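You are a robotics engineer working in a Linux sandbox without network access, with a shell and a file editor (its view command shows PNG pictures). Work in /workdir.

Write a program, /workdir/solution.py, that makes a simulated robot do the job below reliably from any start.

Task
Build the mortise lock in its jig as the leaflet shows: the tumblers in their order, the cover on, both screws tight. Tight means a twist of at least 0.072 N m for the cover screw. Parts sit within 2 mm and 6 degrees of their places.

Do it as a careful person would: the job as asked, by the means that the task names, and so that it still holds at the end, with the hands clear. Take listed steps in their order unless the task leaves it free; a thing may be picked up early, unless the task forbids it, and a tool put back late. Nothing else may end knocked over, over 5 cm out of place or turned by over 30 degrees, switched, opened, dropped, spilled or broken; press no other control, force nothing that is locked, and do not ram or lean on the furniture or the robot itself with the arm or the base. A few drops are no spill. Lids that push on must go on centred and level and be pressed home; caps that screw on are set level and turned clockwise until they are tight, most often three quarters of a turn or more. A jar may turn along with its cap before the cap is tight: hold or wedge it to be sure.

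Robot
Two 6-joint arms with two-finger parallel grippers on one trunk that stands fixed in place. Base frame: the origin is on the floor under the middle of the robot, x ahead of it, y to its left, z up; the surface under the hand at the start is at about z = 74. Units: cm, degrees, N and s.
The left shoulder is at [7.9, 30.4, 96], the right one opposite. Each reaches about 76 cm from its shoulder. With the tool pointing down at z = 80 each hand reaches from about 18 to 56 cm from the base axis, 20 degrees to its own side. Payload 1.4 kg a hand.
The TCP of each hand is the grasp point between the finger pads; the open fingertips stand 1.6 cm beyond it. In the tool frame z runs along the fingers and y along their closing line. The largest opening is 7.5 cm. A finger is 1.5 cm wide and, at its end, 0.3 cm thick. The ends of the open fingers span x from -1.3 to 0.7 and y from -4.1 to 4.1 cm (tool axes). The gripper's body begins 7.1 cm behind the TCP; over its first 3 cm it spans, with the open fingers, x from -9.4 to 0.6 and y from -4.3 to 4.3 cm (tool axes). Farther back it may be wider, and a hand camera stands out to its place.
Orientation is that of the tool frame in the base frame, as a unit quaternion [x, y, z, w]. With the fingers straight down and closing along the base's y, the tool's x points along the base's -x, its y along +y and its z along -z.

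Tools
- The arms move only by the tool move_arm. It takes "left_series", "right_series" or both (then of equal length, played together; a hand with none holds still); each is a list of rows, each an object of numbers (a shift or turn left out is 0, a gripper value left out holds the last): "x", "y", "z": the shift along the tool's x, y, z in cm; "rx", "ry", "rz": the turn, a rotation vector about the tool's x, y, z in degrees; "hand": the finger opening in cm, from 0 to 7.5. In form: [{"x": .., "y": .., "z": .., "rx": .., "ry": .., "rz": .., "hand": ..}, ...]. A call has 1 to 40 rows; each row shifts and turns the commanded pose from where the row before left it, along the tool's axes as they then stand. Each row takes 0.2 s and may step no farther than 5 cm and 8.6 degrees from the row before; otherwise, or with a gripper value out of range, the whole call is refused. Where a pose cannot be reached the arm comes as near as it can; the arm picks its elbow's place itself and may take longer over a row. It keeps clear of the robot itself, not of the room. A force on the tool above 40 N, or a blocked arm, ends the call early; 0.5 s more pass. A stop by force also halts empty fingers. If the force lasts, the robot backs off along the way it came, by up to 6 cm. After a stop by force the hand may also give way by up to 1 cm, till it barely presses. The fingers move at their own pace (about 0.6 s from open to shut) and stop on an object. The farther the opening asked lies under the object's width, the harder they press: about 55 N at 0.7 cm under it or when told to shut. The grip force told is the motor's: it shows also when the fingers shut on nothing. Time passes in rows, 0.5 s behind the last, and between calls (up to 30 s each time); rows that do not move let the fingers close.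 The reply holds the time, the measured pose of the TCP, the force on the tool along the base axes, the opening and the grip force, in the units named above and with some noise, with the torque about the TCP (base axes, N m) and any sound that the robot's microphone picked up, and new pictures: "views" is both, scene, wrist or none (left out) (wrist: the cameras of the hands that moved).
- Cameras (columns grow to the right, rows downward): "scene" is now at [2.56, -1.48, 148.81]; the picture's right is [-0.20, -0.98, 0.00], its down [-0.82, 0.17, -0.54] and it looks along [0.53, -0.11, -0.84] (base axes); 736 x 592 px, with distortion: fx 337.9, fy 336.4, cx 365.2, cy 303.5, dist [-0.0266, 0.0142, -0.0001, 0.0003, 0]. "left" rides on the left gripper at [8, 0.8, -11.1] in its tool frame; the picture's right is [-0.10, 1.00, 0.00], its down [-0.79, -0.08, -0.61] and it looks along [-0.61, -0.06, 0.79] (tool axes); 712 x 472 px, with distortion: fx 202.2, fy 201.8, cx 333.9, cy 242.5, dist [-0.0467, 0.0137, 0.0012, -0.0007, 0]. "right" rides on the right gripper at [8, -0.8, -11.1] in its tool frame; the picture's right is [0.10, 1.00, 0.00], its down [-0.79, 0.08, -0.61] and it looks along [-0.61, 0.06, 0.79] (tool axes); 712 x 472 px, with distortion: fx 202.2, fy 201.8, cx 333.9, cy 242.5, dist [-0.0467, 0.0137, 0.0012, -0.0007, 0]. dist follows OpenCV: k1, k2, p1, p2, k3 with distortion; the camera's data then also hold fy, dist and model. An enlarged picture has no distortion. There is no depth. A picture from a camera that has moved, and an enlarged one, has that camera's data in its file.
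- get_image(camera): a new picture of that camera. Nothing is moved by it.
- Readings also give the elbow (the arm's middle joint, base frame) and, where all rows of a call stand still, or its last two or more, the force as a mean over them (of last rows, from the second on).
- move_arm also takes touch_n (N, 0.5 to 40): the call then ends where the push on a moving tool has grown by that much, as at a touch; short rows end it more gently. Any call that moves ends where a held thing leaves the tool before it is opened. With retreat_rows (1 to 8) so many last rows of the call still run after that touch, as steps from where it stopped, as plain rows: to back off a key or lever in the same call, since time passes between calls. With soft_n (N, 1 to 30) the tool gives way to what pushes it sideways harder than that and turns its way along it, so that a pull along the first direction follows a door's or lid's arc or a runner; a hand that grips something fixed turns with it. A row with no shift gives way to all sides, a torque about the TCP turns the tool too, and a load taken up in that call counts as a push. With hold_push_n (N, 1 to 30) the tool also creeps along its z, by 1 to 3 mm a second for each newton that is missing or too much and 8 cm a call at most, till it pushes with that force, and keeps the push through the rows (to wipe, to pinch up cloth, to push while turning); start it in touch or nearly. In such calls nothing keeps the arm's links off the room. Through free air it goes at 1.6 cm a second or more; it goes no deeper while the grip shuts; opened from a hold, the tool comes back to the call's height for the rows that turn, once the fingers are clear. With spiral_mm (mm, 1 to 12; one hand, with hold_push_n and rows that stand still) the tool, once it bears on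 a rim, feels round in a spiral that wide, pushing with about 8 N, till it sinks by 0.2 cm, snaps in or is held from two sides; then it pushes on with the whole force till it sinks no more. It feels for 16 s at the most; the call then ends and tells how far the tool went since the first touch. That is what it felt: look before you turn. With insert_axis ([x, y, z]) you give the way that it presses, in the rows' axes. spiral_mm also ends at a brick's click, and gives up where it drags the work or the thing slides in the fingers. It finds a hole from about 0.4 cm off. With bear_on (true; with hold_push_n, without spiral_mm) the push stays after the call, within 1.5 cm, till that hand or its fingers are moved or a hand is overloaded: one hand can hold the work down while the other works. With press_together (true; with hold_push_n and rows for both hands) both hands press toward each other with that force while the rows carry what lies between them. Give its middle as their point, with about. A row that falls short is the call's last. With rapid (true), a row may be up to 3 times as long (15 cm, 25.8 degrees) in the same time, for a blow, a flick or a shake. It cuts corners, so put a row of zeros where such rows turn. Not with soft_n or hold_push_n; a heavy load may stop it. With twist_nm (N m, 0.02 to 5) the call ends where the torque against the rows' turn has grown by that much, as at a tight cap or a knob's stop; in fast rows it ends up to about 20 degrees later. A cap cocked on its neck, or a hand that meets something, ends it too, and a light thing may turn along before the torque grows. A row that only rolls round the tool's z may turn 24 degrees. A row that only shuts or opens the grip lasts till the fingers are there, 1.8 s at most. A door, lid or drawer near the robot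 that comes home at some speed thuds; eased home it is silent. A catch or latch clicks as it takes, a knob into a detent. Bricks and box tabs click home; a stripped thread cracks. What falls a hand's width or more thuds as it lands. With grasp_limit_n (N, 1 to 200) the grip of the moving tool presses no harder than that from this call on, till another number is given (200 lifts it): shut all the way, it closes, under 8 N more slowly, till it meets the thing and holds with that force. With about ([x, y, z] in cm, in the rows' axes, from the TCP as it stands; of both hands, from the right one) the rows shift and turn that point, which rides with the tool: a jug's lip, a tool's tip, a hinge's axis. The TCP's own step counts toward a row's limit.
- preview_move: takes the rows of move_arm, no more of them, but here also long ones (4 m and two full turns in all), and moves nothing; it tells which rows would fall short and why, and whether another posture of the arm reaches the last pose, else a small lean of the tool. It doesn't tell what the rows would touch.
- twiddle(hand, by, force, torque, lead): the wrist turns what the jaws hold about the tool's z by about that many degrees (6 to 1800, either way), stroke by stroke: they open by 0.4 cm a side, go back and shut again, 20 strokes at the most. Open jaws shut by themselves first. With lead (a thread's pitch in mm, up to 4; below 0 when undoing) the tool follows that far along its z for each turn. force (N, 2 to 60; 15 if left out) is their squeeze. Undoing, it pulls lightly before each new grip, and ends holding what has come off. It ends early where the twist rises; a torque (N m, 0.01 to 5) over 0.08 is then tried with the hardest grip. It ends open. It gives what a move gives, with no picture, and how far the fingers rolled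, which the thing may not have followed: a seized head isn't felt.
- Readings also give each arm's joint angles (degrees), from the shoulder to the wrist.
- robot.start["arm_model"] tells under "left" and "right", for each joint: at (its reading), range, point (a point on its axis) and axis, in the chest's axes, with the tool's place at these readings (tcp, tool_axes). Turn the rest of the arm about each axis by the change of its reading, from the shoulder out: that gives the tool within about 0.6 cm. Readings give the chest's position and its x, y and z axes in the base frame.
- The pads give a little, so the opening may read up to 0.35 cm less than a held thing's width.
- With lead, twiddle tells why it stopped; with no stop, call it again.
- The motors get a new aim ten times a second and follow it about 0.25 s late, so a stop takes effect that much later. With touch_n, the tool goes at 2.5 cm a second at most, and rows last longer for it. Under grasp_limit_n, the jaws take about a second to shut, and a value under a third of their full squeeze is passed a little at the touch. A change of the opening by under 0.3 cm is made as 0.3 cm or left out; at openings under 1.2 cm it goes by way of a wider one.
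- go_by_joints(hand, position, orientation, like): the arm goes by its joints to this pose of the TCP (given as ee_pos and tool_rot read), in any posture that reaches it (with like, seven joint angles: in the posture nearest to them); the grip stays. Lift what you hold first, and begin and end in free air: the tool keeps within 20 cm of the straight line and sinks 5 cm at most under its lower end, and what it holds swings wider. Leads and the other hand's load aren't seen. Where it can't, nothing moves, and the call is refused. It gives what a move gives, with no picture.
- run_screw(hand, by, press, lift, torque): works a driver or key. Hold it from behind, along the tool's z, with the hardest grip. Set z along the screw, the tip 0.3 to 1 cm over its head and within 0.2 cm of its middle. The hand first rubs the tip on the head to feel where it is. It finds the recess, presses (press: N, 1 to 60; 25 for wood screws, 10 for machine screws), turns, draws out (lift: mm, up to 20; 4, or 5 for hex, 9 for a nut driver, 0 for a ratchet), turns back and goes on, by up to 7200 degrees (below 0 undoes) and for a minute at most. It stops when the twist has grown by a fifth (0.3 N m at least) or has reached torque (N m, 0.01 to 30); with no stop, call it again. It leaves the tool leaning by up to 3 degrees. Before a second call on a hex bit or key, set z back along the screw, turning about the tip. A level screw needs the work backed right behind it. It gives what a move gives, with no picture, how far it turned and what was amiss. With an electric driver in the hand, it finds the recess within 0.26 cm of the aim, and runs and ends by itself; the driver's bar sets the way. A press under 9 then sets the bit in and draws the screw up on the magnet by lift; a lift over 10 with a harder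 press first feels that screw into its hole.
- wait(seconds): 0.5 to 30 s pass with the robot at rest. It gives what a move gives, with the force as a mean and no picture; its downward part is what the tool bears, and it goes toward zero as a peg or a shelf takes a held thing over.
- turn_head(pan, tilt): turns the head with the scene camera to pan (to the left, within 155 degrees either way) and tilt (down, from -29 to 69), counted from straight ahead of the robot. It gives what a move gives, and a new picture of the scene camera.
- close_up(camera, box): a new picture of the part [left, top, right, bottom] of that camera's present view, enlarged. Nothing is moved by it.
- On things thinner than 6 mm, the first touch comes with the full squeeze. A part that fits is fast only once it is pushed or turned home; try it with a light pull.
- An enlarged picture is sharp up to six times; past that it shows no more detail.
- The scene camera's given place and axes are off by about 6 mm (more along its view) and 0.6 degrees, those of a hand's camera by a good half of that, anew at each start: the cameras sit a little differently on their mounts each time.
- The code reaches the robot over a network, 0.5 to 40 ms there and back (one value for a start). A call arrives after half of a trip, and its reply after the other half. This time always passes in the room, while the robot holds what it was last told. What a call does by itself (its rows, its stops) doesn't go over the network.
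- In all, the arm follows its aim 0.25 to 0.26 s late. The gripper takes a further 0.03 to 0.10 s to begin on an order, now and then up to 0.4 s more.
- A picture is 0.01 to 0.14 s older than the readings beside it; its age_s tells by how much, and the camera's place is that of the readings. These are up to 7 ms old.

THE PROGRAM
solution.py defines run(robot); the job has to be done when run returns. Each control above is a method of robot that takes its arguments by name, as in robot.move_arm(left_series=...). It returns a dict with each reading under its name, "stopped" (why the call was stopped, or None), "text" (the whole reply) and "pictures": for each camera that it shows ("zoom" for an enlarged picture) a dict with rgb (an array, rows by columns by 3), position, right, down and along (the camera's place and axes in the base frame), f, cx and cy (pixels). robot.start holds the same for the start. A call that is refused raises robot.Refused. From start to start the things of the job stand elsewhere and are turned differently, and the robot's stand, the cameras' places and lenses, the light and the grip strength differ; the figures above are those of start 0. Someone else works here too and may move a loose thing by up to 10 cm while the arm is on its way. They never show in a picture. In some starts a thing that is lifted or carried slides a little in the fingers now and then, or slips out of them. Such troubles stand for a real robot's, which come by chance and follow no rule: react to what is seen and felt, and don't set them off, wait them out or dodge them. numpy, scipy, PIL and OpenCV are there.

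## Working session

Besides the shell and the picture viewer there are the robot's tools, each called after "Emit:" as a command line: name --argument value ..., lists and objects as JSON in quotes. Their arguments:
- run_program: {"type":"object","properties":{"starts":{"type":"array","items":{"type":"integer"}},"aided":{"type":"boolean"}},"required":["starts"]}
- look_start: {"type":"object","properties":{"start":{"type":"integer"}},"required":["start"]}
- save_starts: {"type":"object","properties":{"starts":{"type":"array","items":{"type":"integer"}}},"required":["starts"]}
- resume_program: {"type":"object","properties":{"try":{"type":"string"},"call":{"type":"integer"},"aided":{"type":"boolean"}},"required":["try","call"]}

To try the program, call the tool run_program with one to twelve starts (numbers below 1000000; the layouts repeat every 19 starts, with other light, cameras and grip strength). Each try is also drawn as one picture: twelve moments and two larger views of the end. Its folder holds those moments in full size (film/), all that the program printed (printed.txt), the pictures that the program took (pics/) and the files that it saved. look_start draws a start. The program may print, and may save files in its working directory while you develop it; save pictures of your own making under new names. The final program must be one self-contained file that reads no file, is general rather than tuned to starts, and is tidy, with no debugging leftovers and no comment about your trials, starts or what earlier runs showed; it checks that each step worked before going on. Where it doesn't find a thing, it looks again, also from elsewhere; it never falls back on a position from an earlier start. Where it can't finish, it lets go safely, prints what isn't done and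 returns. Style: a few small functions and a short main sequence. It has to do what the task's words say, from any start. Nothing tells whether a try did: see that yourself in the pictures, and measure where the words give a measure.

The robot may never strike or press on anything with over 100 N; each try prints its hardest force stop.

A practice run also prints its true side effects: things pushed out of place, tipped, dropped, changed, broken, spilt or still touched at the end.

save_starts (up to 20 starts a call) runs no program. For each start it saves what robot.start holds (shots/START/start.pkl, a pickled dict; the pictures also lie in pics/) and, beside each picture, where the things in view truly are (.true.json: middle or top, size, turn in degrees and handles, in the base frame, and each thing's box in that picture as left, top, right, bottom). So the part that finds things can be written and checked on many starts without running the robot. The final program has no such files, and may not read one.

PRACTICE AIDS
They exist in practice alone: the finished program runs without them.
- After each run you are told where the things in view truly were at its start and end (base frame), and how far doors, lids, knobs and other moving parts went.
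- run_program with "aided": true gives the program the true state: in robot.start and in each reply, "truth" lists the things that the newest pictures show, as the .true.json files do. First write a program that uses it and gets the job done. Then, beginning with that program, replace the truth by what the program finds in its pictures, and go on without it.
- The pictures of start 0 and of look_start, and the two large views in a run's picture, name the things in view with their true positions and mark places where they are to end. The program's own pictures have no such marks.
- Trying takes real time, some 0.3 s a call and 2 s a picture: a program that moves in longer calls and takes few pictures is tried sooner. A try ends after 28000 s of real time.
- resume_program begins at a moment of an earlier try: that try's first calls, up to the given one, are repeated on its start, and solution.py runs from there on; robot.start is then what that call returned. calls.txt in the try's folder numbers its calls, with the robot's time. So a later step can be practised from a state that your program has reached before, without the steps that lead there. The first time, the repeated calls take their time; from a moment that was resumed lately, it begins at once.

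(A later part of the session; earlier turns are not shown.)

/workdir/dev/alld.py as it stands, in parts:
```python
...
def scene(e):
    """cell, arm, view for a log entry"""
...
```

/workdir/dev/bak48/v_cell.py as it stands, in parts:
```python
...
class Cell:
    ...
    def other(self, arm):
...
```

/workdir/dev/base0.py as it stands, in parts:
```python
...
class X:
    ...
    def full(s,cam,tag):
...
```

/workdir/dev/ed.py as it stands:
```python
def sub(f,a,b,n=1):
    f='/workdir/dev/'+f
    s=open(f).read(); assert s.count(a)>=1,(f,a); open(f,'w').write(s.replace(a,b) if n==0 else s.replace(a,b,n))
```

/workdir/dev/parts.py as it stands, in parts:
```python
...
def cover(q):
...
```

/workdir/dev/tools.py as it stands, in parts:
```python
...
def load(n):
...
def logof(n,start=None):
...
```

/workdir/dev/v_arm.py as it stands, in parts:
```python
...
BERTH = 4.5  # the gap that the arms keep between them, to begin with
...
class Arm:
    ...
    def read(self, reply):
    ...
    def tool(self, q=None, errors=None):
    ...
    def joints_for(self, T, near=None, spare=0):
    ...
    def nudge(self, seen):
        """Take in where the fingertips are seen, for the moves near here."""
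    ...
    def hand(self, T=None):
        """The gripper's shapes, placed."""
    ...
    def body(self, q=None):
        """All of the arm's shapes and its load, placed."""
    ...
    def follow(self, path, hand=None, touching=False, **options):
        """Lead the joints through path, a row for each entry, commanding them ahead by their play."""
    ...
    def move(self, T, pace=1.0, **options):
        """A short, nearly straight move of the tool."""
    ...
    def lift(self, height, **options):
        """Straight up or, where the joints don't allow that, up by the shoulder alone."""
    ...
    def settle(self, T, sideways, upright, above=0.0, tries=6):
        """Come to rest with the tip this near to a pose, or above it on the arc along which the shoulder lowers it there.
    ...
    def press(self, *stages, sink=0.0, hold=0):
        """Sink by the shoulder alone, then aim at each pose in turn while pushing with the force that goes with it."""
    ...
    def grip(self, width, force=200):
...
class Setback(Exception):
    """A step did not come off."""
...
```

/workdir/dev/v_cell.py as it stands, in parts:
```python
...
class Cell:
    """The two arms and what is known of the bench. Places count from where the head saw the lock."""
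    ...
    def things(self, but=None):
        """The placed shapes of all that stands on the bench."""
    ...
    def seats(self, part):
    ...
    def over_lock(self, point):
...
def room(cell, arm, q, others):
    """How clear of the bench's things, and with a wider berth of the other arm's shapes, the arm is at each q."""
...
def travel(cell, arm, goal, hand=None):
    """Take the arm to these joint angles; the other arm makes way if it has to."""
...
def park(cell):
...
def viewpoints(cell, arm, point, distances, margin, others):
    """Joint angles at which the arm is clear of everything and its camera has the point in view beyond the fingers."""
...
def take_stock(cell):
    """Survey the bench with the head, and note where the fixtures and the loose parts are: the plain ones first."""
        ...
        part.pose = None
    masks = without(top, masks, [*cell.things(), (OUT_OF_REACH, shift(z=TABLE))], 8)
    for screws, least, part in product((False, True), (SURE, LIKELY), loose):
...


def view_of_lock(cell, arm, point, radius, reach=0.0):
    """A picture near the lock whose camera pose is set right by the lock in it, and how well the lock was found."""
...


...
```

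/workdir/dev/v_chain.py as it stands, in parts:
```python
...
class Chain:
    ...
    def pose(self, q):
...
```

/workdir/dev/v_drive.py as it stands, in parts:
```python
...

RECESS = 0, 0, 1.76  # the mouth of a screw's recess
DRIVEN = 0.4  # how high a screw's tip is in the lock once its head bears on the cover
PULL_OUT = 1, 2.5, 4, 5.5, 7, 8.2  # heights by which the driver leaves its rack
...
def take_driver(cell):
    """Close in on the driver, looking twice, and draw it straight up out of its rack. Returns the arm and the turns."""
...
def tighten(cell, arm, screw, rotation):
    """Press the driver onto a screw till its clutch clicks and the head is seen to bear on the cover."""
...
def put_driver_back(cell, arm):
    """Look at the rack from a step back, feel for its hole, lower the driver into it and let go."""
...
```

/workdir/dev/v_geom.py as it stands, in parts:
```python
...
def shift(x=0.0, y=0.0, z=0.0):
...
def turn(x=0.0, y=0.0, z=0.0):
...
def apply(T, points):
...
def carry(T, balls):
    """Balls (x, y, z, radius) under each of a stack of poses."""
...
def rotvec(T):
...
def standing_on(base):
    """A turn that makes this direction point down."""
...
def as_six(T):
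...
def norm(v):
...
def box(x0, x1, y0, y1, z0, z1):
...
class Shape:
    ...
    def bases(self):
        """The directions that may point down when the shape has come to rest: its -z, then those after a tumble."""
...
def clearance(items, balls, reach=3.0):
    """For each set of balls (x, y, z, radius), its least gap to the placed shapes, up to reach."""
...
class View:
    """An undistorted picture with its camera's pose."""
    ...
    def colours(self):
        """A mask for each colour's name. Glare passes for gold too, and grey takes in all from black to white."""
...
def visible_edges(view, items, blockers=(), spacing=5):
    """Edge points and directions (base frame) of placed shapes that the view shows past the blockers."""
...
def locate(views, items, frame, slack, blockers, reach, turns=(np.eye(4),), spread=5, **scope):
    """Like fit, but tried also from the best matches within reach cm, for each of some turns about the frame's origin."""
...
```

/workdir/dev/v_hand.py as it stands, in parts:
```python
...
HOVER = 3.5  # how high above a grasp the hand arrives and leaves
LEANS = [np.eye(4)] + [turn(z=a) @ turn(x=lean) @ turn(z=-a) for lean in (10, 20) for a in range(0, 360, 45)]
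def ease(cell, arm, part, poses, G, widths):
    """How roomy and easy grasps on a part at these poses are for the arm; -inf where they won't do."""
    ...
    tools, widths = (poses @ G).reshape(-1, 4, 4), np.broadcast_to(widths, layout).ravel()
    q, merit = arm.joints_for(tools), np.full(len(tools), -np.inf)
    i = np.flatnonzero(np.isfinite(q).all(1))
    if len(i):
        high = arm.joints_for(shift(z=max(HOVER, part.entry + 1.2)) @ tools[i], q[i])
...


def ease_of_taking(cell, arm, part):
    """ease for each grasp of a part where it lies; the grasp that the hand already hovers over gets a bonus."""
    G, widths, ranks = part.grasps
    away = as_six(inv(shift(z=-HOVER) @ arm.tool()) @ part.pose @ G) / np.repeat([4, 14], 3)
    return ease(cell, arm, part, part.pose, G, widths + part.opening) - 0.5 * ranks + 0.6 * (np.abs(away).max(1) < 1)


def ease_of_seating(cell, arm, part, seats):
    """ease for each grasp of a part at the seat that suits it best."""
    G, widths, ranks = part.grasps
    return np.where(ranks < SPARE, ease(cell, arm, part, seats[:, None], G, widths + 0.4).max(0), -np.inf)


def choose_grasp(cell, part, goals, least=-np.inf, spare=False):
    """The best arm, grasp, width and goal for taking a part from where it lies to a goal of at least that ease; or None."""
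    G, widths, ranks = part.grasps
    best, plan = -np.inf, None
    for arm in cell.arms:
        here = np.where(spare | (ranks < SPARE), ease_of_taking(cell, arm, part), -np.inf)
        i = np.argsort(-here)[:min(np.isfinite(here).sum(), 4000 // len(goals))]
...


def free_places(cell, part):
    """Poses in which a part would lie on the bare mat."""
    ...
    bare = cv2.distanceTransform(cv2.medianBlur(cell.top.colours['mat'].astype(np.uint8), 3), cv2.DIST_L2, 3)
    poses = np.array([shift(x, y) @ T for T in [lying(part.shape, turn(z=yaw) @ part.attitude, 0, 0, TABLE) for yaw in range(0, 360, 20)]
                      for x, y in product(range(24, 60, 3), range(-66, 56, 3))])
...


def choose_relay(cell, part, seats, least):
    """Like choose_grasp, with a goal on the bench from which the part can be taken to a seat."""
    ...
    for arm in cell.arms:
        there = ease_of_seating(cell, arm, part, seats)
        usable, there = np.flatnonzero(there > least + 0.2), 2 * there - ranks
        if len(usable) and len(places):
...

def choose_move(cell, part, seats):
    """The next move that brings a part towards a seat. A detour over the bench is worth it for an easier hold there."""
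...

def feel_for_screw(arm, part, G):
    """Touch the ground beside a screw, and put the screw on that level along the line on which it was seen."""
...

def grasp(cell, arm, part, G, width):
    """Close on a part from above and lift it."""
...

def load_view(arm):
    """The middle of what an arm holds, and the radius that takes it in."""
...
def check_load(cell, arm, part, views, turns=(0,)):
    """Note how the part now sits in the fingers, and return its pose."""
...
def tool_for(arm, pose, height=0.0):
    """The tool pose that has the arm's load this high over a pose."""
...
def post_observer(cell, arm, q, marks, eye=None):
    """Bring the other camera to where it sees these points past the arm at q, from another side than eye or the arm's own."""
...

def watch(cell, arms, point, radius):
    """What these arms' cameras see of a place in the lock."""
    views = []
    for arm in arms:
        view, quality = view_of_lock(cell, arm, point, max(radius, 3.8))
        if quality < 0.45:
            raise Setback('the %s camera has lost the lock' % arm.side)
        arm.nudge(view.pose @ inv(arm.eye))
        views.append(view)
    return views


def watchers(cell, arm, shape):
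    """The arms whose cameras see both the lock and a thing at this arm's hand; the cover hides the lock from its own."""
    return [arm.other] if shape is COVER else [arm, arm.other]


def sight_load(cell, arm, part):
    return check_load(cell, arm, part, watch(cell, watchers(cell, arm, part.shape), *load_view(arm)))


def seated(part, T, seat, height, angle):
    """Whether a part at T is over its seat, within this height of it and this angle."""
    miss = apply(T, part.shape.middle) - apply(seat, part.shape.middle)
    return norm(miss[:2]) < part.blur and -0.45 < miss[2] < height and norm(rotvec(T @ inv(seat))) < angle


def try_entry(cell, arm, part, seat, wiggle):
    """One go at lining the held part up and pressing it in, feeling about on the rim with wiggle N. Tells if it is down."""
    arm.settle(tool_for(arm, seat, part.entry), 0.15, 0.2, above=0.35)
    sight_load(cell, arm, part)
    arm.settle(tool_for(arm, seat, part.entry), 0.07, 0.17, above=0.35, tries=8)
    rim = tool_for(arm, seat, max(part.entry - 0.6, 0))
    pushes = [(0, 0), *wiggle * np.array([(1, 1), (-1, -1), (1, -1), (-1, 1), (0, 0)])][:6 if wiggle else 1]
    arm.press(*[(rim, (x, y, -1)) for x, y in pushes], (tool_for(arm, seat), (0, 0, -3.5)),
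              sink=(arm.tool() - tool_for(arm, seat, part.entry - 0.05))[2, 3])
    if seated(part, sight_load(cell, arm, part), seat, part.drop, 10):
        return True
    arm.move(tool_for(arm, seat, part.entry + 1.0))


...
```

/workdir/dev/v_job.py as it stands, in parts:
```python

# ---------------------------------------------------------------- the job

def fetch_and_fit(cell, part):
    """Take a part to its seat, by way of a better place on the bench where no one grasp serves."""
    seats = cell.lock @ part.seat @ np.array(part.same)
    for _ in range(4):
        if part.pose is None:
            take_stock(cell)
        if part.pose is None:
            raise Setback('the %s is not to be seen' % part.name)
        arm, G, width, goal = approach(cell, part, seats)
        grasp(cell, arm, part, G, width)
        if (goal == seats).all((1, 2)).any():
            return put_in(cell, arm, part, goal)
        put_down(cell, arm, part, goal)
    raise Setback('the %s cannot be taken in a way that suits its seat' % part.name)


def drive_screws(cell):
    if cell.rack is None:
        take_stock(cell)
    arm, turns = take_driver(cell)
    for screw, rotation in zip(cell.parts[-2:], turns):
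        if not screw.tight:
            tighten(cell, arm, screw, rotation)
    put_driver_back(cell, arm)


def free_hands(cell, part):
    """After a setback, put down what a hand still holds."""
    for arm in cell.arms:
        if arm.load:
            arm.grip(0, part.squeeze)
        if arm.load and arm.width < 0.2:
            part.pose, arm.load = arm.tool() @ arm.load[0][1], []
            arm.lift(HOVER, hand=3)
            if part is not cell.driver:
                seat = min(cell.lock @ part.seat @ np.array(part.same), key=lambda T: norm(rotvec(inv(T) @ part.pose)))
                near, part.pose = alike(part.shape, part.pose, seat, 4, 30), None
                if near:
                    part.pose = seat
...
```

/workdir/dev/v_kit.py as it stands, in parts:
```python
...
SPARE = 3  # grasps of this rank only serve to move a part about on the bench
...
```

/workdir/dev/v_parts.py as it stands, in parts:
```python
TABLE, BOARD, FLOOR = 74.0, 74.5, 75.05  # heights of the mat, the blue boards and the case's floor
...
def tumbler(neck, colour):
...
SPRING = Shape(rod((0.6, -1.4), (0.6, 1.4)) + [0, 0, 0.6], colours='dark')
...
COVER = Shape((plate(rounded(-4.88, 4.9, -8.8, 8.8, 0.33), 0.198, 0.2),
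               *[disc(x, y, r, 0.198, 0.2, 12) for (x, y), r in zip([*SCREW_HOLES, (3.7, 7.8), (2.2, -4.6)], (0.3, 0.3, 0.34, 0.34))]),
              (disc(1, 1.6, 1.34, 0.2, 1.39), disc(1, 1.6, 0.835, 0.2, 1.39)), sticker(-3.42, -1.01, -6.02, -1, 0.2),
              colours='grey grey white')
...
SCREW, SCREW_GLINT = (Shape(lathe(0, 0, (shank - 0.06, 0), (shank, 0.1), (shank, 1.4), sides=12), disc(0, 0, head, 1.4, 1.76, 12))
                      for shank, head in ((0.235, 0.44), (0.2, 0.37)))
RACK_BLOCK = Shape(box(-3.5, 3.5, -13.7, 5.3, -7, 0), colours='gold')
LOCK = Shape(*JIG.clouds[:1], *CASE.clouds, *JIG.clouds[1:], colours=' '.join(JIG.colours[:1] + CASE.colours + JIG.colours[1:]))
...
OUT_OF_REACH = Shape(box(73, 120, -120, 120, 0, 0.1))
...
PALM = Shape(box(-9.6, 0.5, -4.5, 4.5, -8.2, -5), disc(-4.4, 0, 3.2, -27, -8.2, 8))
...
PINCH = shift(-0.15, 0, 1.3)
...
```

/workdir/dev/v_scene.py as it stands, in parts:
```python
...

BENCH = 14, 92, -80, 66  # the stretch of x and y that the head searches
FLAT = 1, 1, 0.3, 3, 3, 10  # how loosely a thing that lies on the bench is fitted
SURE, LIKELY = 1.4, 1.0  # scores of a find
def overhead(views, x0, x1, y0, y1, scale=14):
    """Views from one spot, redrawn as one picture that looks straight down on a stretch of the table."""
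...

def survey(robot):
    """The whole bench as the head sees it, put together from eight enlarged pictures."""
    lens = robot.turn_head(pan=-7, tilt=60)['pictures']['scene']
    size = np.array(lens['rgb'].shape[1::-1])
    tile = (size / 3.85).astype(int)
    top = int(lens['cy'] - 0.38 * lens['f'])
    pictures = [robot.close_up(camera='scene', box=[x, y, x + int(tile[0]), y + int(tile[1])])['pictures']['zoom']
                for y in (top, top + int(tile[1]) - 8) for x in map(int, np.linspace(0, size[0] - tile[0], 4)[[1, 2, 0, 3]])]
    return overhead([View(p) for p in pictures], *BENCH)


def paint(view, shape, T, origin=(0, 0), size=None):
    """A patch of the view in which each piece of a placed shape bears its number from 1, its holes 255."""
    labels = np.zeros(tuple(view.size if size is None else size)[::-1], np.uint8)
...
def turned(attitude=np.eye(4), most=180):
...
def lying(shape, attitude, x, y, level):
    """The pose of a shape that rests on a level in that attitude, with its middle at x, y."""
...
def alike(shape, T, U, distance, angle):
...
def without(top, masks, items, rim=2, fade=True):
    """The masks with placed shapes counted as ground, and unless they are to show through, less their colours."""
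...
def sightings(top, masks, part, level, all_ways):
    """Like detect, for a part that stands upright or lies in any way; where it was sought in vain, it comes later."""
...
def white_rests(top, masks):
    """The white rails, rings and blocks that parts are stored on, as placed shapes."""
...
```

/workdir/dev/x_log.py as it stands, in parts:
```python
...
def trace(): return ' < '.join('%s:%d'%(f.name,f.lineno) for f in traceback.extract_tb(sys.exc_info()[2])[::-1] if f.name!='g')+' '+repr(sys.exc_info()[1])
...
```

View /tmp/a.png

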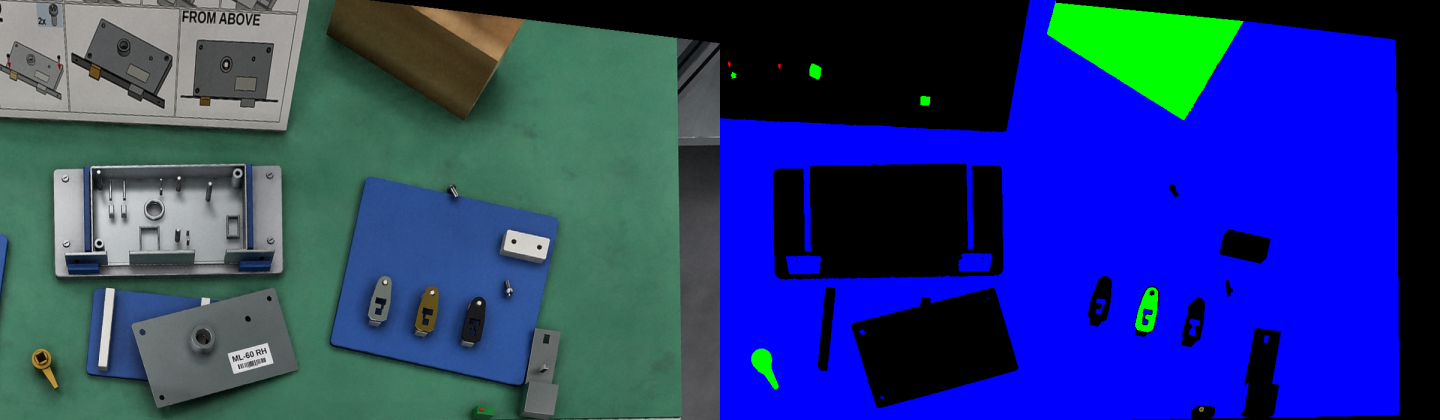

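```bash
cd /workdir/dev; cat >> ed.py <<'E'
def cut(f,a,b,new):
    f='/workdir/dev/'+f; s=open(f).read(); i=s.index(a); j=s.index(b,i) if b else len(s); open(f,'w').write(s[:i]+new+s[j:])
E
cat > /tmp/e1.py <<'E'
from ed import *
sub('v_scene.py',"BENCH = 14, 92,","BENCH = 14, 102,")
cut('v_scene.py','def survey','def paint','''def survey(robot):
    """The whole bench as the head sees it, put together from enlarged pictures."""
    lens = robot.turn_head(pan=-7, tilt=60)['pictures']['scene']
    size = np.array(lens['rgb'].shape[1::-1])
    tile = (size / 3.85).astype(int)
    columns = np.linspace(0, size[0] - tile[0], 4)
    rows = (lens['cy'] - 0.38 * lens['f'] + (tile[1] - 8) * np.arange(-1, 2)).clip(0)
    corners = [*product(columns[1:3], rows[:1]), *[(x, y) for y in rows[1:] for x in columns[[1, 2, 0, 3]]]]
    pictures = [robot.close_up(camera='scene', box=[int(v) for v in np.r_[c, c + tile]])['pictures']['zoom'] for c in corners]
    return overhead([View(p) for p in pictures], *BENCH)


''')
cut('v_cell.py','    masks = without(top, masks, [*cell.things()','def view_of_lock','''    known = [*cell.things(), (OUT_OF_REACH, shift(z=TABLE))]
    for screws, (least, rim) in product((False, True), ((SURE, 8), (SURE - 0.15, 8), (LIKELY, 3))):
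        free = without(top, masks, known, rim)
        if screws:
            cell.rests = white_rests(top, without(top, masks, known, 8))
            free = without(top, free, cell.rests, 4)
        for part in [p for p in loose if p.pose is None and (p.shape is SCREW) == screws]:
            found = sightings(top, free, part, part.level, part.tumbled or least == LIKELY)
            if found and found[0][0] > least:
                say('  stock',part.name,'%.2f'%found[0][0]) if least<SURE else 0 # DEBUG
                part.pose = found[0][1]
                free, masks = (without(top, m, [(part.shape, part.pose)]) for m in (free, masks))


''')
# ---- hand
sub('v_hand.py',"""    q, merit = arm.joints_for(tools), np.full(len(tools), -np.inf)
    i = np.flatnonzero(np.isfinite(q).all(1))
""","""    q, merit, i = np.full((len(tools), 6), np.nan), np.full(len(tools), -np.inf), tools[:, 2, 2] < -0.25
    if i.any():
        q[i] = arm.joints_for(tools[i])
    i = np.flatnonzero(np.isfinite(q).all(1))
""")
cut('v_hand.py','def ease_of_taking','def choose_grasp','''def ease_of_taking(cell, arm, part):
    """ease for each grasp of a part where it lies: more if the hand already hovers over it, less if its like has failed."""
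    G, widths, ranks = part.grasps

    def like(other):
        return np.abs(as_six(inv(other) @ G) / np.repeat([4, 14], 3)).max(1) < 1
    leaning = 0.6 * like(inv(part.pose) @ shift(z=-HOVER) @ arm.tool()) - 1.2 * sum(map(like, part.flops))
    return ease(cell, arm, part, part.pose, G, widths + part.opening) - 0.5 * ranks + leaning


def ease_of_seating(cell, arm, part):
    """ease for each grasp of a part at the seat that suits it best."""
    G, widths, ranks = part.grasps
    merit, i = np.full(len(G), -np.inf), ranks < SPARE
    merit[i] = ease(cell, arm, part, cell.seats(part)[:, None], G[i], widths[i] + 0.4).max(0)
    return merit


''')
sub('v_hand.py',"turn(z=yaw) @ part.attitude, 0, 0","turn(z=yaw) @ standing_on(part.bases[0]), 0, 0")
sub('v_hand.py',"def choose_relay(cell, part, seats, least):","def choose_relay(cell, part, least=-np.inf):")
sub('v_hand.py',"there = ease_of_seating(cell, arm, part, seats)\n        usable","there = ease_of_seating(cell, arm, part)\n        usable")
cut('v_hand.py','def choose_move','def feel_for_screw','''def choose_righting(cell, part):
    """Like choose_grasp, for a part that has tumbled: a goal on the bench from which it tips onto a better base."""
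    now, chance = -part.pose[2, :3], np.random.default_rng(len(part.flops))
    spots = carry(free_places(cell, part), np.array([[*part.shape.middle, 0]]))[:, 0, :2]
    better = [base + lean * now for lean in (0.25, 0.5) for base in part.bases if base[2] < now[2] - 0.5 and base @ now > -0.5]
    for down in [*better, now] * (len(spots) > 0):
        goals = [lying(part.shape, turn(z=yaw) @ standing_on(down / norm(down)), *chance.choice(spots), TABLE) for yaw in range(0, 360, 6)]
        plan = choose_grasp(cell, part, np.array(goals), spare=True)
        if plan:
            return plan


def choose_move(cell, part):
    """The next move that brings a part towards a seat. A detour over the bench is worth it for an easier hold there."""
    if not part.upright:
        return choose_righting(cell, part)
    best = max(ease_of_seating(cell, arm, part).max() for arm in cell.arms)
    for least in best - 1.7, best - 3.2, -np.inf:
        plan = choose_grasp(cell, part, cell.seats(part), least) or choose_relay(cell, part, least)
        if plan:
            return plan


def refine(views, shape, T, frame, slack, blockers, reach=0.3, turns=(np.eye(4),)):
    """A shape's pose near T, or near a turn of it, that fits the views best; and how well it does."""
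    M, quality = locate(views, [(shape, T)], frame, slack, blockers, reach, turns, 6)
    return M @ T, quality


def best_guess(views, shape, guesses, slack, blockers, turns):
    """Like refine, from several poses: the one that accounts for the most edges wins."""
    fits = [refine(views, shape, T, shift(*apply(T, shape.middle)), slack, blockers, turns=turns) for T in guesses]
    return max(fits, default=(None, 0), key=lambda f: (f[1] - 0.45) * sum(len(visible_edges(v, [(shape, f[0])], blockers)[0]) for v in views))


def guess_by_colour(cell, view, part, point, radius, level):
    """The few likeliest poses of a part within radius of a point in a hand camera's view."""
    (x, y, _), r = point, radius + 2
    top = overhead([view], x - r, x + r, y - r, y + r, np.clip(150 / radius, 14, 35))
    masks = {name: mask & top.rgb.any(2) for name, mask in top.colours.items()}
    others = [*cell.arms[0].hand()[:2], *cell.arms[1].hand()[:2], *cell.things(but=part), *cell.rests * (part.shape is SCREW)]
    masks = without(top, masks, [(LOCK, cell.lock)], fade=not cell.over_lock(point))
    masks = without(top, masks, [(shape, T) for shape, T in others if shape is not LOCK and norm(T[:2, 3] - point[:2]) < r + 60])
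    found = sightings(top, masks, part, level, part.tumbled)
    if not part.tumbled and not (found and found[0][0] > SURE):
        found = sightings(top, masks, part, level, True)
    say('  guesses',['%.2f'%f[0] for f in found[:5]]) # DEBUG
    return [T for score, T in found[:4] if score > max(found[0][0] - 0.2, LIKELY)]


def spot_on_bench(cell, arm, part, point, reach):
    """A part's pose within reach of a point on the bench, and how well it fits."""
    view = arm.look(point, part.shape.radius + reach)
    guesses = guess_by_colour(cell, view, part, point, part.shape.radius + reach, part.level)
    if guesses and part.pose is not None and alike(part.shape, part.pose, guesses[0], 2, 181) and not alike(part.shape, part.pose, guesses[0], 2, 15):
        guesses.append(shift(*apply(guesses[0], part.shape.middle) - part.middle) @ part.pose)
    if part.shape in (SCREW, SPRING):  # the lean of a round thing cannot be told from one side
        return best_guess([view], part.looks, guesses[:1], (1, 1, 0.02, 0.5, 0.5, 10), arm.hand(), LEANS[:1])
    return best_guess([view], part.shape, guesses, (1, 1, 0.3, 6, 6, 10), arm.hand(), LEANS)


def spot_in_lock(cell, arm, part, point, reach):
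    """A part's pose within reach of a point in the lock, as both cameras see it, and how well it fits."""
    radius, level = part.shape.radius + reach, cell.lock[2, 3] + (1.8 if cell.cover.done else 0.5)
    post_observer(cell, arm, arm.q, point + box(-1, 1, -1, 1, 0, 1))
    views, blockers, slack = watch(cell, watchers(arm, part.shape), point, radius), cell.blockers(but=part), (1, 1, 1, 8, 8, 10)
    fallen = lying(part.shape, standing_on(part.bases[0]), *point[:2], level)
    guesses = [cell.seats(part)[0], refine(views, part.looks, fallen, shift(*point), slack, blockers, reach, turned()[::2])[0],
               *[part.pose] * (part.pose is not None), *guess_by_colour(cell, views[0], part, point, radius, level)]
    return best_guess(views, part.shape, guesses, slack, blockers, LEANS)


def spot(cell, arm, part, point, reach):
    """Look for a part within reach of a point. Notes its pose, and tells whether it is there."""
    T, quality = (spot_in_lock if cell.over_lock(point) else spot_on_bench)(cell, arm, part, point, reach)
    if quality > 0.5:
        part.pose = T
        part.tumbled |= not part.upright
        note_if_seated(cell, part)
    return quality > 0.5


def search_for(cell, part):
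    """Look for a part with the head, then all over the bench with the hands."""
    take_stock(cell)
    for point in [(21, y, BOARD) for y in range(-50, 51, 20)] + [cell.lock[:3, 3], *product((40, 58), range(-55, 46, 20), [BOARD])]:
        if part.pose is not None:
            return
        point = np.array(point, float)
        arm = cell.arms[int(point[1] < 0)]
        q = viewpoints(cell, arm, point, (24, 30), 2.0, arm.other.body(arm.other.parked))
        if len(q):
            travel(cell, arm, q[np.argmin((arm.tool(q) @ arm.eye)[:, 2, 2])], hand=7.5)
            spot(cell, arm, part, point, 11)
    if part.pose is None:
        raise Setback('the %s is not to be seen' % part.name)


def approach(cell, part, choose):
    """Bring a hand over a loose part, looking until the plan that choose makes for it is settled. Returns that plan."""
    seen = False
    for look in range(5):
        plan = choose(cell, part)
        if plan is None:
            return take_closer_look(cell, part, seen)
        arm, G, width, _ = plan
        hover = shift(z=HOVER) @ part.pose @ G
        if seen and alike(PALM, hover, arm.tool(), 4, 20):
            return plan
        travel(cell, arm, arm.joints_for(hover), hand=min(width + 4, 7.5))
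        seen = spot(cell, arm, part, part.middle, 2.5)
        if not seen and not spot(cell, arm, part, part.middle, 11):
            part.decoys, part.pose = part.decoys + [part.pose], None
            raise Setback('the %s is not where it was' % part.name)
        if part.done:
            return
    part.decoys, part.pose = part.decoys + [part.pose], None
    raise Setback('the %s cannot be made out' % part.name)


''')
E
PYTHONPATH=. python3 /tmp/e1.py; sed -i 's/alld.say=lambda \*a: notes.append(.*/alld.say=lambda *a: notes.append(" ".join(map(str,a[1:])))/' t14.py; python3 t14.py 19 20 21 22 23 24 25 & python3 t14.py 26 27 28 30 31 32; wait
```

```text
19 5s 5 ['spring 1.36'] []
26 5s 3 ['spring 1.40'] []
27 6s 5 ['cover 1.35', 'spring 1.32', 'switch 1.29'] []
20 7s 4 ['steel tumbler 1.36', 'follower 1.27', 'switch 1.20'] ['switch off 1.1 up 0']
21 5s 3 ['right screw 1.28'] ['right screw off 17.5 up 1']
28 7s 5 ['latch 1.35', 'black tumbler 1.03', 'steel tumbler 1.04'] ['spring off 57.6 up 1', 'brass tumbler MISSING', 'steel tumbler off 16.4 up 1', 'right screw off 63.1 up 1']
30 5s 7 ['spring 1.30', 'right screw 1.08'] ['right screw off 40.5 up 1']
22 7s 4 ['spring 1.40', 'rocker 1.39'] ['rocker off 1.6 up 0']
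31 6s 4 ['motor 1.36'] ['motor off 3.1 up 1', 'spring off 2.6 up 1', 'follower off 2.2 up 1', 'cam off 3.0 up 1', 'rocker off 2.8 up 1']
23 5s 5 [] []
32 5s 4 ['spring 1.35', 'right screw 1.27'] ['right screw off 10.4 up 1']
24 5s 3 ['spring 1.37'] ['right screw off 27.3 up 1']
25 6s 4 ['switch 1.38', 'spring 1.21', 'right screw 1.39'] []
```

```bash
cd /workdir/dev; cat > /tmp/e1.py <<'E'
from ed import *
cut('v_hand.py','def search_for','def feel_for_screw','''def look_down_on(cell, point):
    """Bring the nearer hand's camera over a point; returns its arm, or None if there is no room."""
    arm = cell.arms[int(point[1] < 0)]
    q = viewpoints(cell, arm, point, (20, 26), 2.0, arm.other.body(arm.other.parked))
    if len(q):
        sights = (arm.tool(q) @ arm.eye)[:, :3, 3] - point
        travel(cell, arm, q[np.argmin(np.linalg.norm(sights[:, :2], axis=1))], hand=7.5)
        return arm


def search_for(cell, part):
    """Look for a part with the head, then all over the bench with the hands."""
    take_stock(cell)
    for point in np.array([cell.lock[:3, 3], *product((21, 40, 58), range(-55, 46, 20), [BOARD])]):
        arm = part.pose is None and look_down_on(cell, point)
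        if arm:
            spot(cell, arm, part, point, 11)
    if part.pose is None:
        raise Setback('the %s is not to be seen' % part.name)


def approach(cell, part, choose):
    """Bring a hand over a loose part, looking until the plan that choose makes for it is settled. Returns that plan."""
    seen, trouble = False, 'cannot be made out'
    for _ in range(5):
        plan = choose(cell, part)
        if plan:
            arm, G, width, _ = plan
            hover = shift(z=HOVER) @ part.pose @ G
            if seen and alike(PALM, hover, arm.tool(), 4, 20):
                return plan
            travel(cell, arm, arm.joints_for(hover), hand=min(width + 4, 7.5))
        else:
            arm = not seen and look_down_on(cell, part.middle)
        seen = arm and any(spot(cell, arm, part, part.middle, reach) for reach in (2.5, 11))
        if part.done:
            return None
        if not seen:
            trouble = 'is not where it was' if arm else 'cannot be reached'
            break
    part.decoys, part.pose = part.decoys + [part.pose], None
    raise Setback('the %s %s' % (part.name, trouble))


''')
cut('v_hand.py','def grasp(','def load_view','''def grasp(cell, arm, part, G, width, goal):
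    """Close on a part from above and lift it."""
    depth = 0.05
    if part.shape is SCREW and not cell.over_lock(part.middle):
        feel_for_screw(arm, part, G)
        depth = -0.25
    arm.move(shift(z=1.6) @ part.pose @ G, hand=width + part.opening)
    arm.settle(shift(z=1.4) @ part.pose @ G, 0.1, 0.3)
    for _ in range(3):
        arm.move(shift(z=depth) @ part.pose @ G)
        if depth - 0.14 < (arm.tool() - part.pose @ G)[2, 3] < 0.19:
            break
    say('  at grasp',((arm.tool()-part.pose@G)@PINCH)[:3,3]) # DEBUG
    arm.grip(0, part.squeeze)
    if not max(width - 0.4, 0.15) < arm.width < width + 0.2:
        part.flops, part.decoys = part.flops + [G], part.decoys + [part.pose]
        arm.grip(max(width, arm.width) + part.opening)
        arm.lift(HOVER)
        raise Setback('the fingers did not close on the %s' % part.name)
    arm.load, part.pose, part.goal, part.level = [(part.shape, inv(G))], None, goal, TABLE + 0.25
    arm.lift(HOVER)
    check_load(cell, arm, part, [arm.look(*load_view(arm))], turns=(0, -10, 10))


''')
cut('v_hand.py','def watch(',None,'''def watch(cell, arms, point, radius):
    """What these arms' cameras see of a place in the lock."""
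    views = []
    for arm in arms:
        view, quality = view_of_lock(cell, arm, point, max(radius, 3.8))
        if quality < 0.5:
            view, quality = view_of_lock(cell, arm, point, max(radius, 6), 2.5)
        if quality < 0.45:
            raise Setback('the %s camera has lost the lock' % arm.side)
        arm.nudge(view.pose @ inv(arm.eye))
        views.append(view)
    return views


def watchers(arm, shape):
    """The arms whose cameras see both the lock and a thing at this arm's hand; the cover hides the lock from its own."""
    return [arm.other] if shape is COVER else [arm, arm.other]


def sight_load(cell, arm, part):
    return check_load(cell, arm, part, watch(cell, watchers(arm, part.shape), *load_view(arm)))


def seated(part, T, seat, height, angle):
    """Whether a part at T is over its seat, within this height of it and this angle."""
    miss = apply(T, part.shape.middle) - apply(seat, part.shape.middle)
    return norm(miss[:2]) < part.blur and -0.45 < miss[2] < height and norm(rotvec(T @ inv(seat))) < angle


def note_if_seated(cell, part):
    """Count a part that lies loose as done if its pose is that of its seat. A screw may still lean in its hole."""
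    seat = min(cell.seats(part), key=lambda T: norm(rotvec(inv(T) @ part.pose)))
    if part.shape is SCREW:
        tip, head = apply(inv(seat) @ part.pose, [(0, 0, 0), RECESS])
        part.done = norm(tip[:2]) < 0.3 and norm(head[:2]) < 0.5 and -0.5 < tip[2] < 0.5
    else:
        part.done = seated(part, part.pose, seat, 0.22, 12 if part.shape is SPRING else 5.5)
    say('  noted',part.done,as_six(inv(seat)@part.pose)) # DEBUG
    if part.done:
        part.pose = seat


def try_entry(cell, arm, part, seat):
    """One go at lining the held part up and pressing it in; where it hangs or lies off centre, it is pushed on sideways."""
    arm.settle(tool_for(arm, seat, part.entry), 0.15, 0.2, above=0.35)
    sight_load(cell, arm, part)
    arm.settle(tool_for(arm, seat, part.entry), 0.07, 0.17, above=0.35, tries=8)
    sink, height, way = (arm.tool() - tool_for(arm, seat, part.entry - 0.05))[2, 3], part.entry, np.zeros(2)
    for push in 0, 0.6, 1.2, 1.2:
        arm.press((tool_for(arm, seat, max(height - 0.6, 0)), (*way * push, -1)), (tool_for(arm, seat), (*way * push, -3.5)), sink=sink)
        T = sight_load(cell, arm, part)
        down, miss = seated(part, T, seat, part.drop, 10), (T - seat)[:3, 3]
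        if down and norm((apply(T, part.shape.middle) - apply(seat, part.shape.middle))[:2]) < 0.6 * part.blur or norm(miss[:2]) > 0.7:
            break
        sink, height, way = 0, miss[2], -miss[:2] / norm(miss[:2])
    if not down:
        arm.move(tool_for(arm, seat, part.entry + 1.0))
    return down


def let_go(arm, part, opening):
    arm.follow([arm.q])
    arm.grip(arm.width + opening)
    part.pose, part.goal, arm.load = arm.tool() @ arm.load[0][1], None, []
    arm.lift(HOVER)


def put_down(cell, arm, part, place):
    travel(cell, arm, arm.joints_for(tool_for(arm, place, HOVER), spare=3))
    arm.move(tool_for(arm, place, 0.5))
    arm.press((tool_for(arm, place), (0, 0, -1)), sink=0.7)
    let_go(arm, part, 1.5)
    part.flops = []


def set_aside(cell, arm, part):
    """Lay the held part on the nearest free place that suits the hand, or else just as it hangs."""
    places = free_places(cell, part)
    places = places[np.argsort(np.linalg.norm((places - arm.tool())[:, :3, 3], axis=1))[:1500]]
    hanging = [lying(part.shape, arm.tool() @ arm.load[0][1], *T[:2, 3], TABLE) for T in places[::5]]
    for poses in places, np.array(hanging):
        merit = ease(cell, arm, part, poses[:, None], inv(arm.load[0][1])[None], np.array([arm.width + 1.5]))[:, 0]
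        if np.isfinite(merit).any():
            return put_down(cell, arm, part, poses[np.argmax(merit - np.arange(len(merit)) / 1000)])
    raise Setback('there is no place for the %s' % part.name)


def put_in(cell, arm, part, seat):
    """Line the held part up over its seat under both cameras, lower it in, let go and check that it sits."""
    high, low = (arm.joints_for(tool_for(arm, seat, part.entry + h), spare=3) for h in (2.5, 0.3))
    travel(cell, arm, high)
    marks = part.shape.corners[np.linspace(0, len(part.shape.corners) - 1, 12).astype(int)]
    post_observer(cell, arm, low, np.vstack([apply(shift(z=h) @ seat, marks) for h in (0.1, part.entry + 0.3)]))
    sight_load(cell, arm, part)
    if not any(try_entry(cell, arm, part, seat) for _ in range(4)):
        part.goal = None
        raise Setback('the %s does not go in' % part.name)
    let_go(arm, part, 0.6)
    views = watch(cell, watchers(arm, part.shape), part.middle, part.shape.radius + 0.6)
    slack = (0.03, 0.2, 0.2, 0.5, 2, 3) if part.shape is SPRING else (0.2, 0.2, 0.2, 3, 3, 5)
    T, quality = refine(views, part.shape, seat, seat @ shift(*part.shape.middle), slack, cell.blockers(but=part))
    if quality > 0.4:
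        part.pose = T
        note_if_seated(cell, part)
    if not part.done and not spot(cell, arm, part, part.middle, 2.5):
        part.pose = None
    if not part.done:
        raise Setback('the %s does not sit right' % part.name)
''')
sub('v_drive.py',"RECESS = 0, 0, 1.76  # the mouth of a screw's recess\n","")
sub('v_parts.py',"RACK_BLOCK =","RECESS = 0, 0, 1.76  # the mouth of a screw's recess\nRACK_BLOCK =")
open('/workdir/dev/v_job.py','w').write('''

# ---------------------------------------------------------------- the job

def holder(cell, part):
    """The arm that has a part in its fingers, if any. One that has slipped out over the lock is looked for there."""
    for arm in cell.arms:
        if arm.load:
            arm.grip(0, part.squeeze)
            if arm.width > 0.2:
                return arm
            print('The %s has slipped out.' % part.name)
            point, arm.load, part.tumbled = load_view(arm)[0], [], len(part.bases) > 1
            arm.lift(HOVER, hand=4)
            if cell.over_lock(point):
                spot(cell, arm, part, np.r_[point[:2], cell.lock[2, 3] + 1], 5)


def deliver(cell, arm, part, goal):
    """Take the held part to a seat or a place on the bench; with no goal, anywhere that is free."""
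    if goal is None:
        set_aside(cell, arm, part)
    elif cell.over_lock(goal[:3, 3]):
        put_in(cell, arm, part, goal)
    else:
        put_down(cell, arm, part, goal)


def shift_part(cell, part, choose):
    """Carry a part once, as choose plans it. One that a setback has left in the fingers gets a second chance at its goal."""
    arm = holder(cell, part)
    if arm:
        goal, part.goal = part.goal, None
        return deliver(cell, arm, part, goal)
    if part.pose is None:
        search_for(cell, part)
    plan = not part.done and approach(cell, part, choose)
    if plan:
        arm, G, width, goal = plan
        grasp(cell, arm, part, G, width, goal)
        deliver(cell, arm, part, goal)


def uncover(cell):
    """Lay the cover elsewhere if it lies on other parts, or may be hiding a tumbler."""
    cover, others = cell.cover, [p for p in cell.parts if p is not cell.cover and p.shape is not SCREW]
    if cover.pose is None or any(clearance([(COVER, cover.pose)], carry(p.pose, p.shape.points)) < 1.5 if p.pose is not None
                                 else p.raised for p in others):
        shift_part(cell, cover, choose_relay)
        take_stock(cell)


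def fit_part(cell, part):
    """Take a part to its seat, by way of better places on the bench where no one grasp serves."""
    for _ in range(6):
        shift_part(cell, part, choose_move)
        if part.done:
            return
    raise Setback('the %s cannot be taken in a way that suits its seat' % part.name)


def drive_screws(cell):
    """Take the driver, tighten both screws with it, and put it back."""
    arm = holder(cell, cell.driver) or take_driver(cell)
    for screw in cell.screws:
        if not screw.tight:
            tighten(cell, arm, screw)
    put_driver_back(cell, arm)


def persist(cell, step, *subject):
    """Go through a step, and take it up again after each setback, a few times over."""
    for left in range(8, -1, -1):
        try:
            step(cell, *subject)
            break
        except (Setback, cell.robot.Refused) as setback:
            say(trace()) # DEBUG
            print('Setback:', setback)
            if not left:
                raise Setback(setback)
    for arm in cell.arms:
        arm.berth = BERTH


def stand_down(cell):
    """Put down whatever a hand still holds, and move the hands clear."""
    for arm in cell.arms:
        if arm.load and arm.width > 0.2:
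            part = next(p for p in [*cell.parts, cell.driver] if p.shape is arm.load[0][0] and p.pose is None)
            put_driver_back(cell, arm) if part is cell.driver else set_aside(cell, arm, part)
        arm.load = []
    park(cell)


def run(robot):
    cell = Cell(robot)
    try:
        persist(cell, take_stock)
        for arm in cell.arms:
            persist(cell, calibrate, arm)
        mark('uncover') # DEBUG
        persist(cell, uncover)
        for part in cell.parts:
            mark(part.name) # DEBUG
            if part is cell.screws[0]:
                persist(cell, take_stock)
            persist(cell, fit_part, part)
        mark('driver') # DEBUG
        persist(cell, drive_screws)
    except Setback as setback:
        print('Giving up:', setback)
    except Exception: say(trace()) # DEBUG
    mark('end') # DEBUG
    try:
        persist(cell, stand_down)
    except Setback as setback:
        print('The hands are not clear:', setback)
    undone = ['fit the ' + p.name for p in cell.parts if not p.done] + ['tighten the ' + s.name for s in cell.screws if not s.tight]
    print('Not done: ' + ', '.join(undone) if undone else 'The lock is built.')
''')
E
PYTHONPATH=. python3 /tmp/e1.py; ./lg 048_start59 xxx | sed -n '/===== driver/,$p' | grep -av "^\S* \S* lock\|settle" | cut -c1-170 | head -50
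```

```text
763 ===== driver
765 refine 0765r q .79 [-.58 -.12 -.08 -.34 -.02 .55]
767 refine 0767r q .79 [.14 .28 -.14 .01 .41 .28]
770 grip 0 4.19 53.8
777 refine 0777r q .78 [.03 -.17 .04 -.04 -.52 1.38]
782 post_observer h-130 t16 [-1. 22. 22.] own [-6. -11. 13.]
785 lock 0785l q .79 [.18 .06 -.27 .31 -.04 .13]
786 post_observer h50 t15 [-22. . 24.] own [-6. -11. 13.]
787 lock 0787l q .84 [-.2 -.21 -.2 .31 .66 .16]
787 refine 0785l,0787l q .90 [-.1 -.09 .06 .21 .34 .05]
787 refine 0785l,0787l q .85 [-.02 . .46 .07 .41 -.02]
787 refine 0785l,0787l q .85 [-.01 . .02 -.1 .3 -.03]
787 screw [-3.82 7.9 .86 .07 .41 -.02]
790 drive False [2.37 -.25 -1.43] [-.62 -2.25 -.5 ] [-3.5, -2.7, 11.0]
795 lock 0795l q .83 [-.07 -. -.08 .31 .55 .04]
796 post_observer h-70 t60 [4. 23. 12.] own [-6. -11. 13.]
797 lock 0797l q .76 [-.18 .36 -.1 .03 .1 -.45]
797 refine 0795l,0797l q .84 [-.03 .04 .25 -.06 .01 -.02]
797 refine 0795l,0797l q .83 [-.03 .01 .47 -.53 .54 -.01]
797 refine 0795l,0797l q .84 [-.04 . .02 -.13 .6 -.06]
797 screw [-3.84 7.9 .87 -.14 .6 -.06]
799 drive True [.59 1.16 -1.26] [.76 -.02 1.55] [-3.5, -1.0, 11.5]
803 lock 0803l q .74 [. .06 . -.03 -.02 -.37]
804 post_observer h89 t-16 [-11. 6. 23.] own [-6. -11. 13.]
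805 lock 0805l q .80 [.03 .21 -.28 -.01 -.13 .28]
805 refine 0803l,0805l q .35 [-.54 -.89 .24 -.18 1.29 -.01]
805 sight_bit:1482 < tighten:1498 < drive_screws:1564 < <lambda>:1615 < persist:1596 Setback('the bit is not to be seen')
806 grip 0 4.19 53.3
809 refine 0809r q .79 [-.51 -.4 -.03 -3.24 4.51 -.54]
809 refine rack q .81 [-1.54 -.13 .11 -1.09 -.34 2.84]
813 rack [-.04 .03 4.61]
818 grip 7.5 7.49 .2
821 refine 0821r q .80 [-.44 .1 -.11 .57 .14 .05]
823 refine 0823r q .78 [.42 .27 -.14 -.11 .2 .26]
826 grip 0 4.19 53.5
833 refine 0833r q .79 [.15 -.09 .02 .56 -1.54 1.35]
837 post_observer h-50 t44 [-3. 25. 20.] own [-6. -11. 14.]
840 lock 0840l q .80 [-.01 -.03 .26 .41 -.21 .1 ]
841 post_observer h49 t15 [-21. -. 24.] own [-6. -11. 14.]
842 lock 0842l q .82 [.03 -. -.19 .37 .65 .18]
842 refine 0840l,0842l q .87 [-.11 -.03 .12 .84 -.02 .09]
842 refine 0840l,0842l q .82 [-.03 -. -.03 -.68 -.61 .02]
842 refine 0840l,0842l q .60 [-.03 .03 -.1 -.84 -1.08 -.04]
842 screw [-3.82 7.89 .37 -.67 -.62 .02]
848 drive True [.5 .96 -.9 ] [.82 -.25 2.19] [-5.5, -3.3, 12.8]
853 lock 0853l q .82 [-.4 .25 -.61 .54 .9 .12]
854 post_observer h-69 t59 [3. 23. 12.] own [-6. -11. 14.]
855 lock 0855l q .75 [-.02 .15 .22 .13 .09 -.26]
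855 refine 0853l,0855l q .53 [-.24 .56 .31 1.8 .61 .02]
855 refine 0853l,0855l q .80 [-.01 .01 -.02 -.86 -.45 .04]
```

```bash
cd /workdir/dev; for s in 57 59 61 62 63 64; do echo $s; ./lg 048_start$s xxx | grep -a " drive \| screw \[" | cut -c1-110 | awk '{printf "%s | ", $0} /drive/ {print ""}' | cut -c1-260; echo; done; python3 - <<'E'
from alld import *
for s in '57 59 63 64'.split():
    L=logof(48,s); k=[t for t in L if t[-1] in 'lr' and t[0]=='0' and any(d['load'] and d['load'][0][0]==14 for d in L[t]['state']['arms'])]
    c,a,v=scene(L[k[2]]); a=c.arms[1]; print(s,a.q.round(),as_six(inv(a.load[0][1])).round(1), c.lock[:3,3].round())
E
```

```text
57
697 screw [-3.81 7.89 .84 1.37 -1.34 -.03] | 701 drive True [-.17 .02 -1.24] [-.67 1.29 1.3 ] [-.5, -1.1, 12.1] | 
708 screw [-3.81 7.9 .33 .4 -1.35 -.04] | 716 screw [3.79 -7.92 .84 -3.46 .34 -.14] | 719 drive True [-.06 .04 -1.07] [-.11 1.21 1.92] [-1.9, -.4, 12.3] | 
726 screw [3.8 -7.89 .3 -1.18 .29 -.02] | 

59
787 screw [-3.82 7.9 .86 .07 .41 -.02] | 790 drive False [2.37 -.25 -1.43] [-.62 -2.25 -.5 ] [-3.5, -2.7, 11.0] | 
797 screw [-3.84 7.9 .87 -.14 .6 -.06] | 799 drive True [.59 1.16 -1.26] [.76 -.02 1.55] [-3.5, -1.0, 11.5] | 
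842 screw [-3.82 7.89 .37 -.67 -.62 .02] | 848 drive True [.5 .96 -.9 ] [.82 -.25 2.19] [-5.5, -3.3, 12.8] | 
855 screw [-3.8 7.9 .38 -.86 -.46 .04] | 896 screw [3.78 -7.87 1.01 -.5 .22 .07] | 907 drive False [.17 .77 -1.74] [1.54 .85 1.19] [-3.8, -1.6, 12.9] | 
950 screw [3.83 -7.91 .38 1.08 4.13 -. ] | 961 drive False [1.45 -.35 -2.03] [-.9 -1.18 -.01] [-1.2, -.5, 8.9] | 
967 screw [3.81 -7.9 .73 -.2 2.72 -. ] | 976 drive False [.3 .81 -1.53] [1.41 .64 1.88] [-2.5, -.1, 10.9] | 
984 screw [3.81 -7.9 .72 -.56 1.59 .01] | 988 drive False [.38 .84 -1.57] [1.58 .11 2.15] [-3.2, -2.0, 15.2] | 
995 screw [3.8 -7.9 .43 1.06 1.01 -.02] | 1005 drive False [1.52 .34 -1.59] [.1 -1.68 .77] [-2.8, -.8, 10.7] | 
1013 screw [3.82 -7.89 1.04 -.1 3.26 .02] | 1017 drive False [.56 .91 -1.03] [1.44 -.07 2.3 ] [-4.0, -.1, 11.9] | 
1025 screw [3.79 -7.92 .42 1.08 .89 .02] | 1030 drive False [1.56 -.09 -1.63] [.11 -1.91 .95] [-3.2, .0, 10.1] | 
1037 screw [3.84 -7.9 1.09 -1.56 2.88 .04] | 1042 drive False [.32 .83 -1.95] [.87 .1 2.26] [-3.2, .9, 9.1] | 

61

62
753 screw [-3.8 7.91 .89 .39 -.27 .06] | 764 drive False [1.01 -.27 -1.11] [-.6 -.36 -.74] [-2.3, -2.3, 12.9] | 
770 screw [-3.81 7.89 .87 -.78 -.89 .03] | 779 drive False [.8 -.13 -1.37] [-.07 .09 -.45] [.1, -1.6, 11.9] | 
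787 screw [-3.84 7.88 .86 -1.27 -.07 -.04] | 796 drive True [-.31 . -1.3 ] [.36 1.77 .08] [.1, -1.7, 13.6] | 
803 screw [-3.83 7.89 .38 . -.74 .04] | 

63
638 screw [-3.83 7.92 .88 .03 .22 -.16] | 649 drive True [-.43 -.05 -1.32] [-.5 1.49 1.35] [-1.3, -3.4, 13.2] | 
658 screw [-3.8 7.91 .36 -.31 .12 -.03] | 700 screw [3.81 -7.86 .86 -1.31 -.76 .06] | 704 drive True [-.24 .03 -.78] [.16 1.13 1.01] [-2.4, -3.5, 14.0] | 
839 screw [3.79 -7.87 .44 -2.29 -1.47 .06] | 

64
618 screw [-3.81 7.9 .89 -.66 .1 -.11] | 622 drive True [-.12 -.23 -1.29] [-1.63 1.14 1.93] [-2.5, -1.7, 13.6] | 
630 screw [-3.79 7.89 .36 -.06 .21 .05] | 639 screw [3.8 -7.91 .85 -3.54 .49 -.08] | 641 drive True [.12 -.12 -1.16] [-1.14 1.04 2.13] [-2.5, -.6, 13.2] | 
649 screw [3.8 -7.86 .3 -.49 .02 -.03] | 

57 [ 40.  19.  85.  50. 119.  39.] [  0.3  -0.   -3.4   0.6 141.3  -0.7] [ 44. -14.  75.]
59 [28. 31. 94. -8. 61. -8.] [  0.2  -0.   -4.7   1.7 111.1  -1. ] [57. -5. 75.]
63 [ 45.  36.  69.  30.  62. -27.] [ -0.   -0.   -4.8   0.6 131.5  -0.6] [47.  5. 75.]
64 [ 44.  36.  63.  47. 117.  36.] [  0.2   0.   -3.2   0.3 136.2  -0.2] [50. -5. 75.]
```

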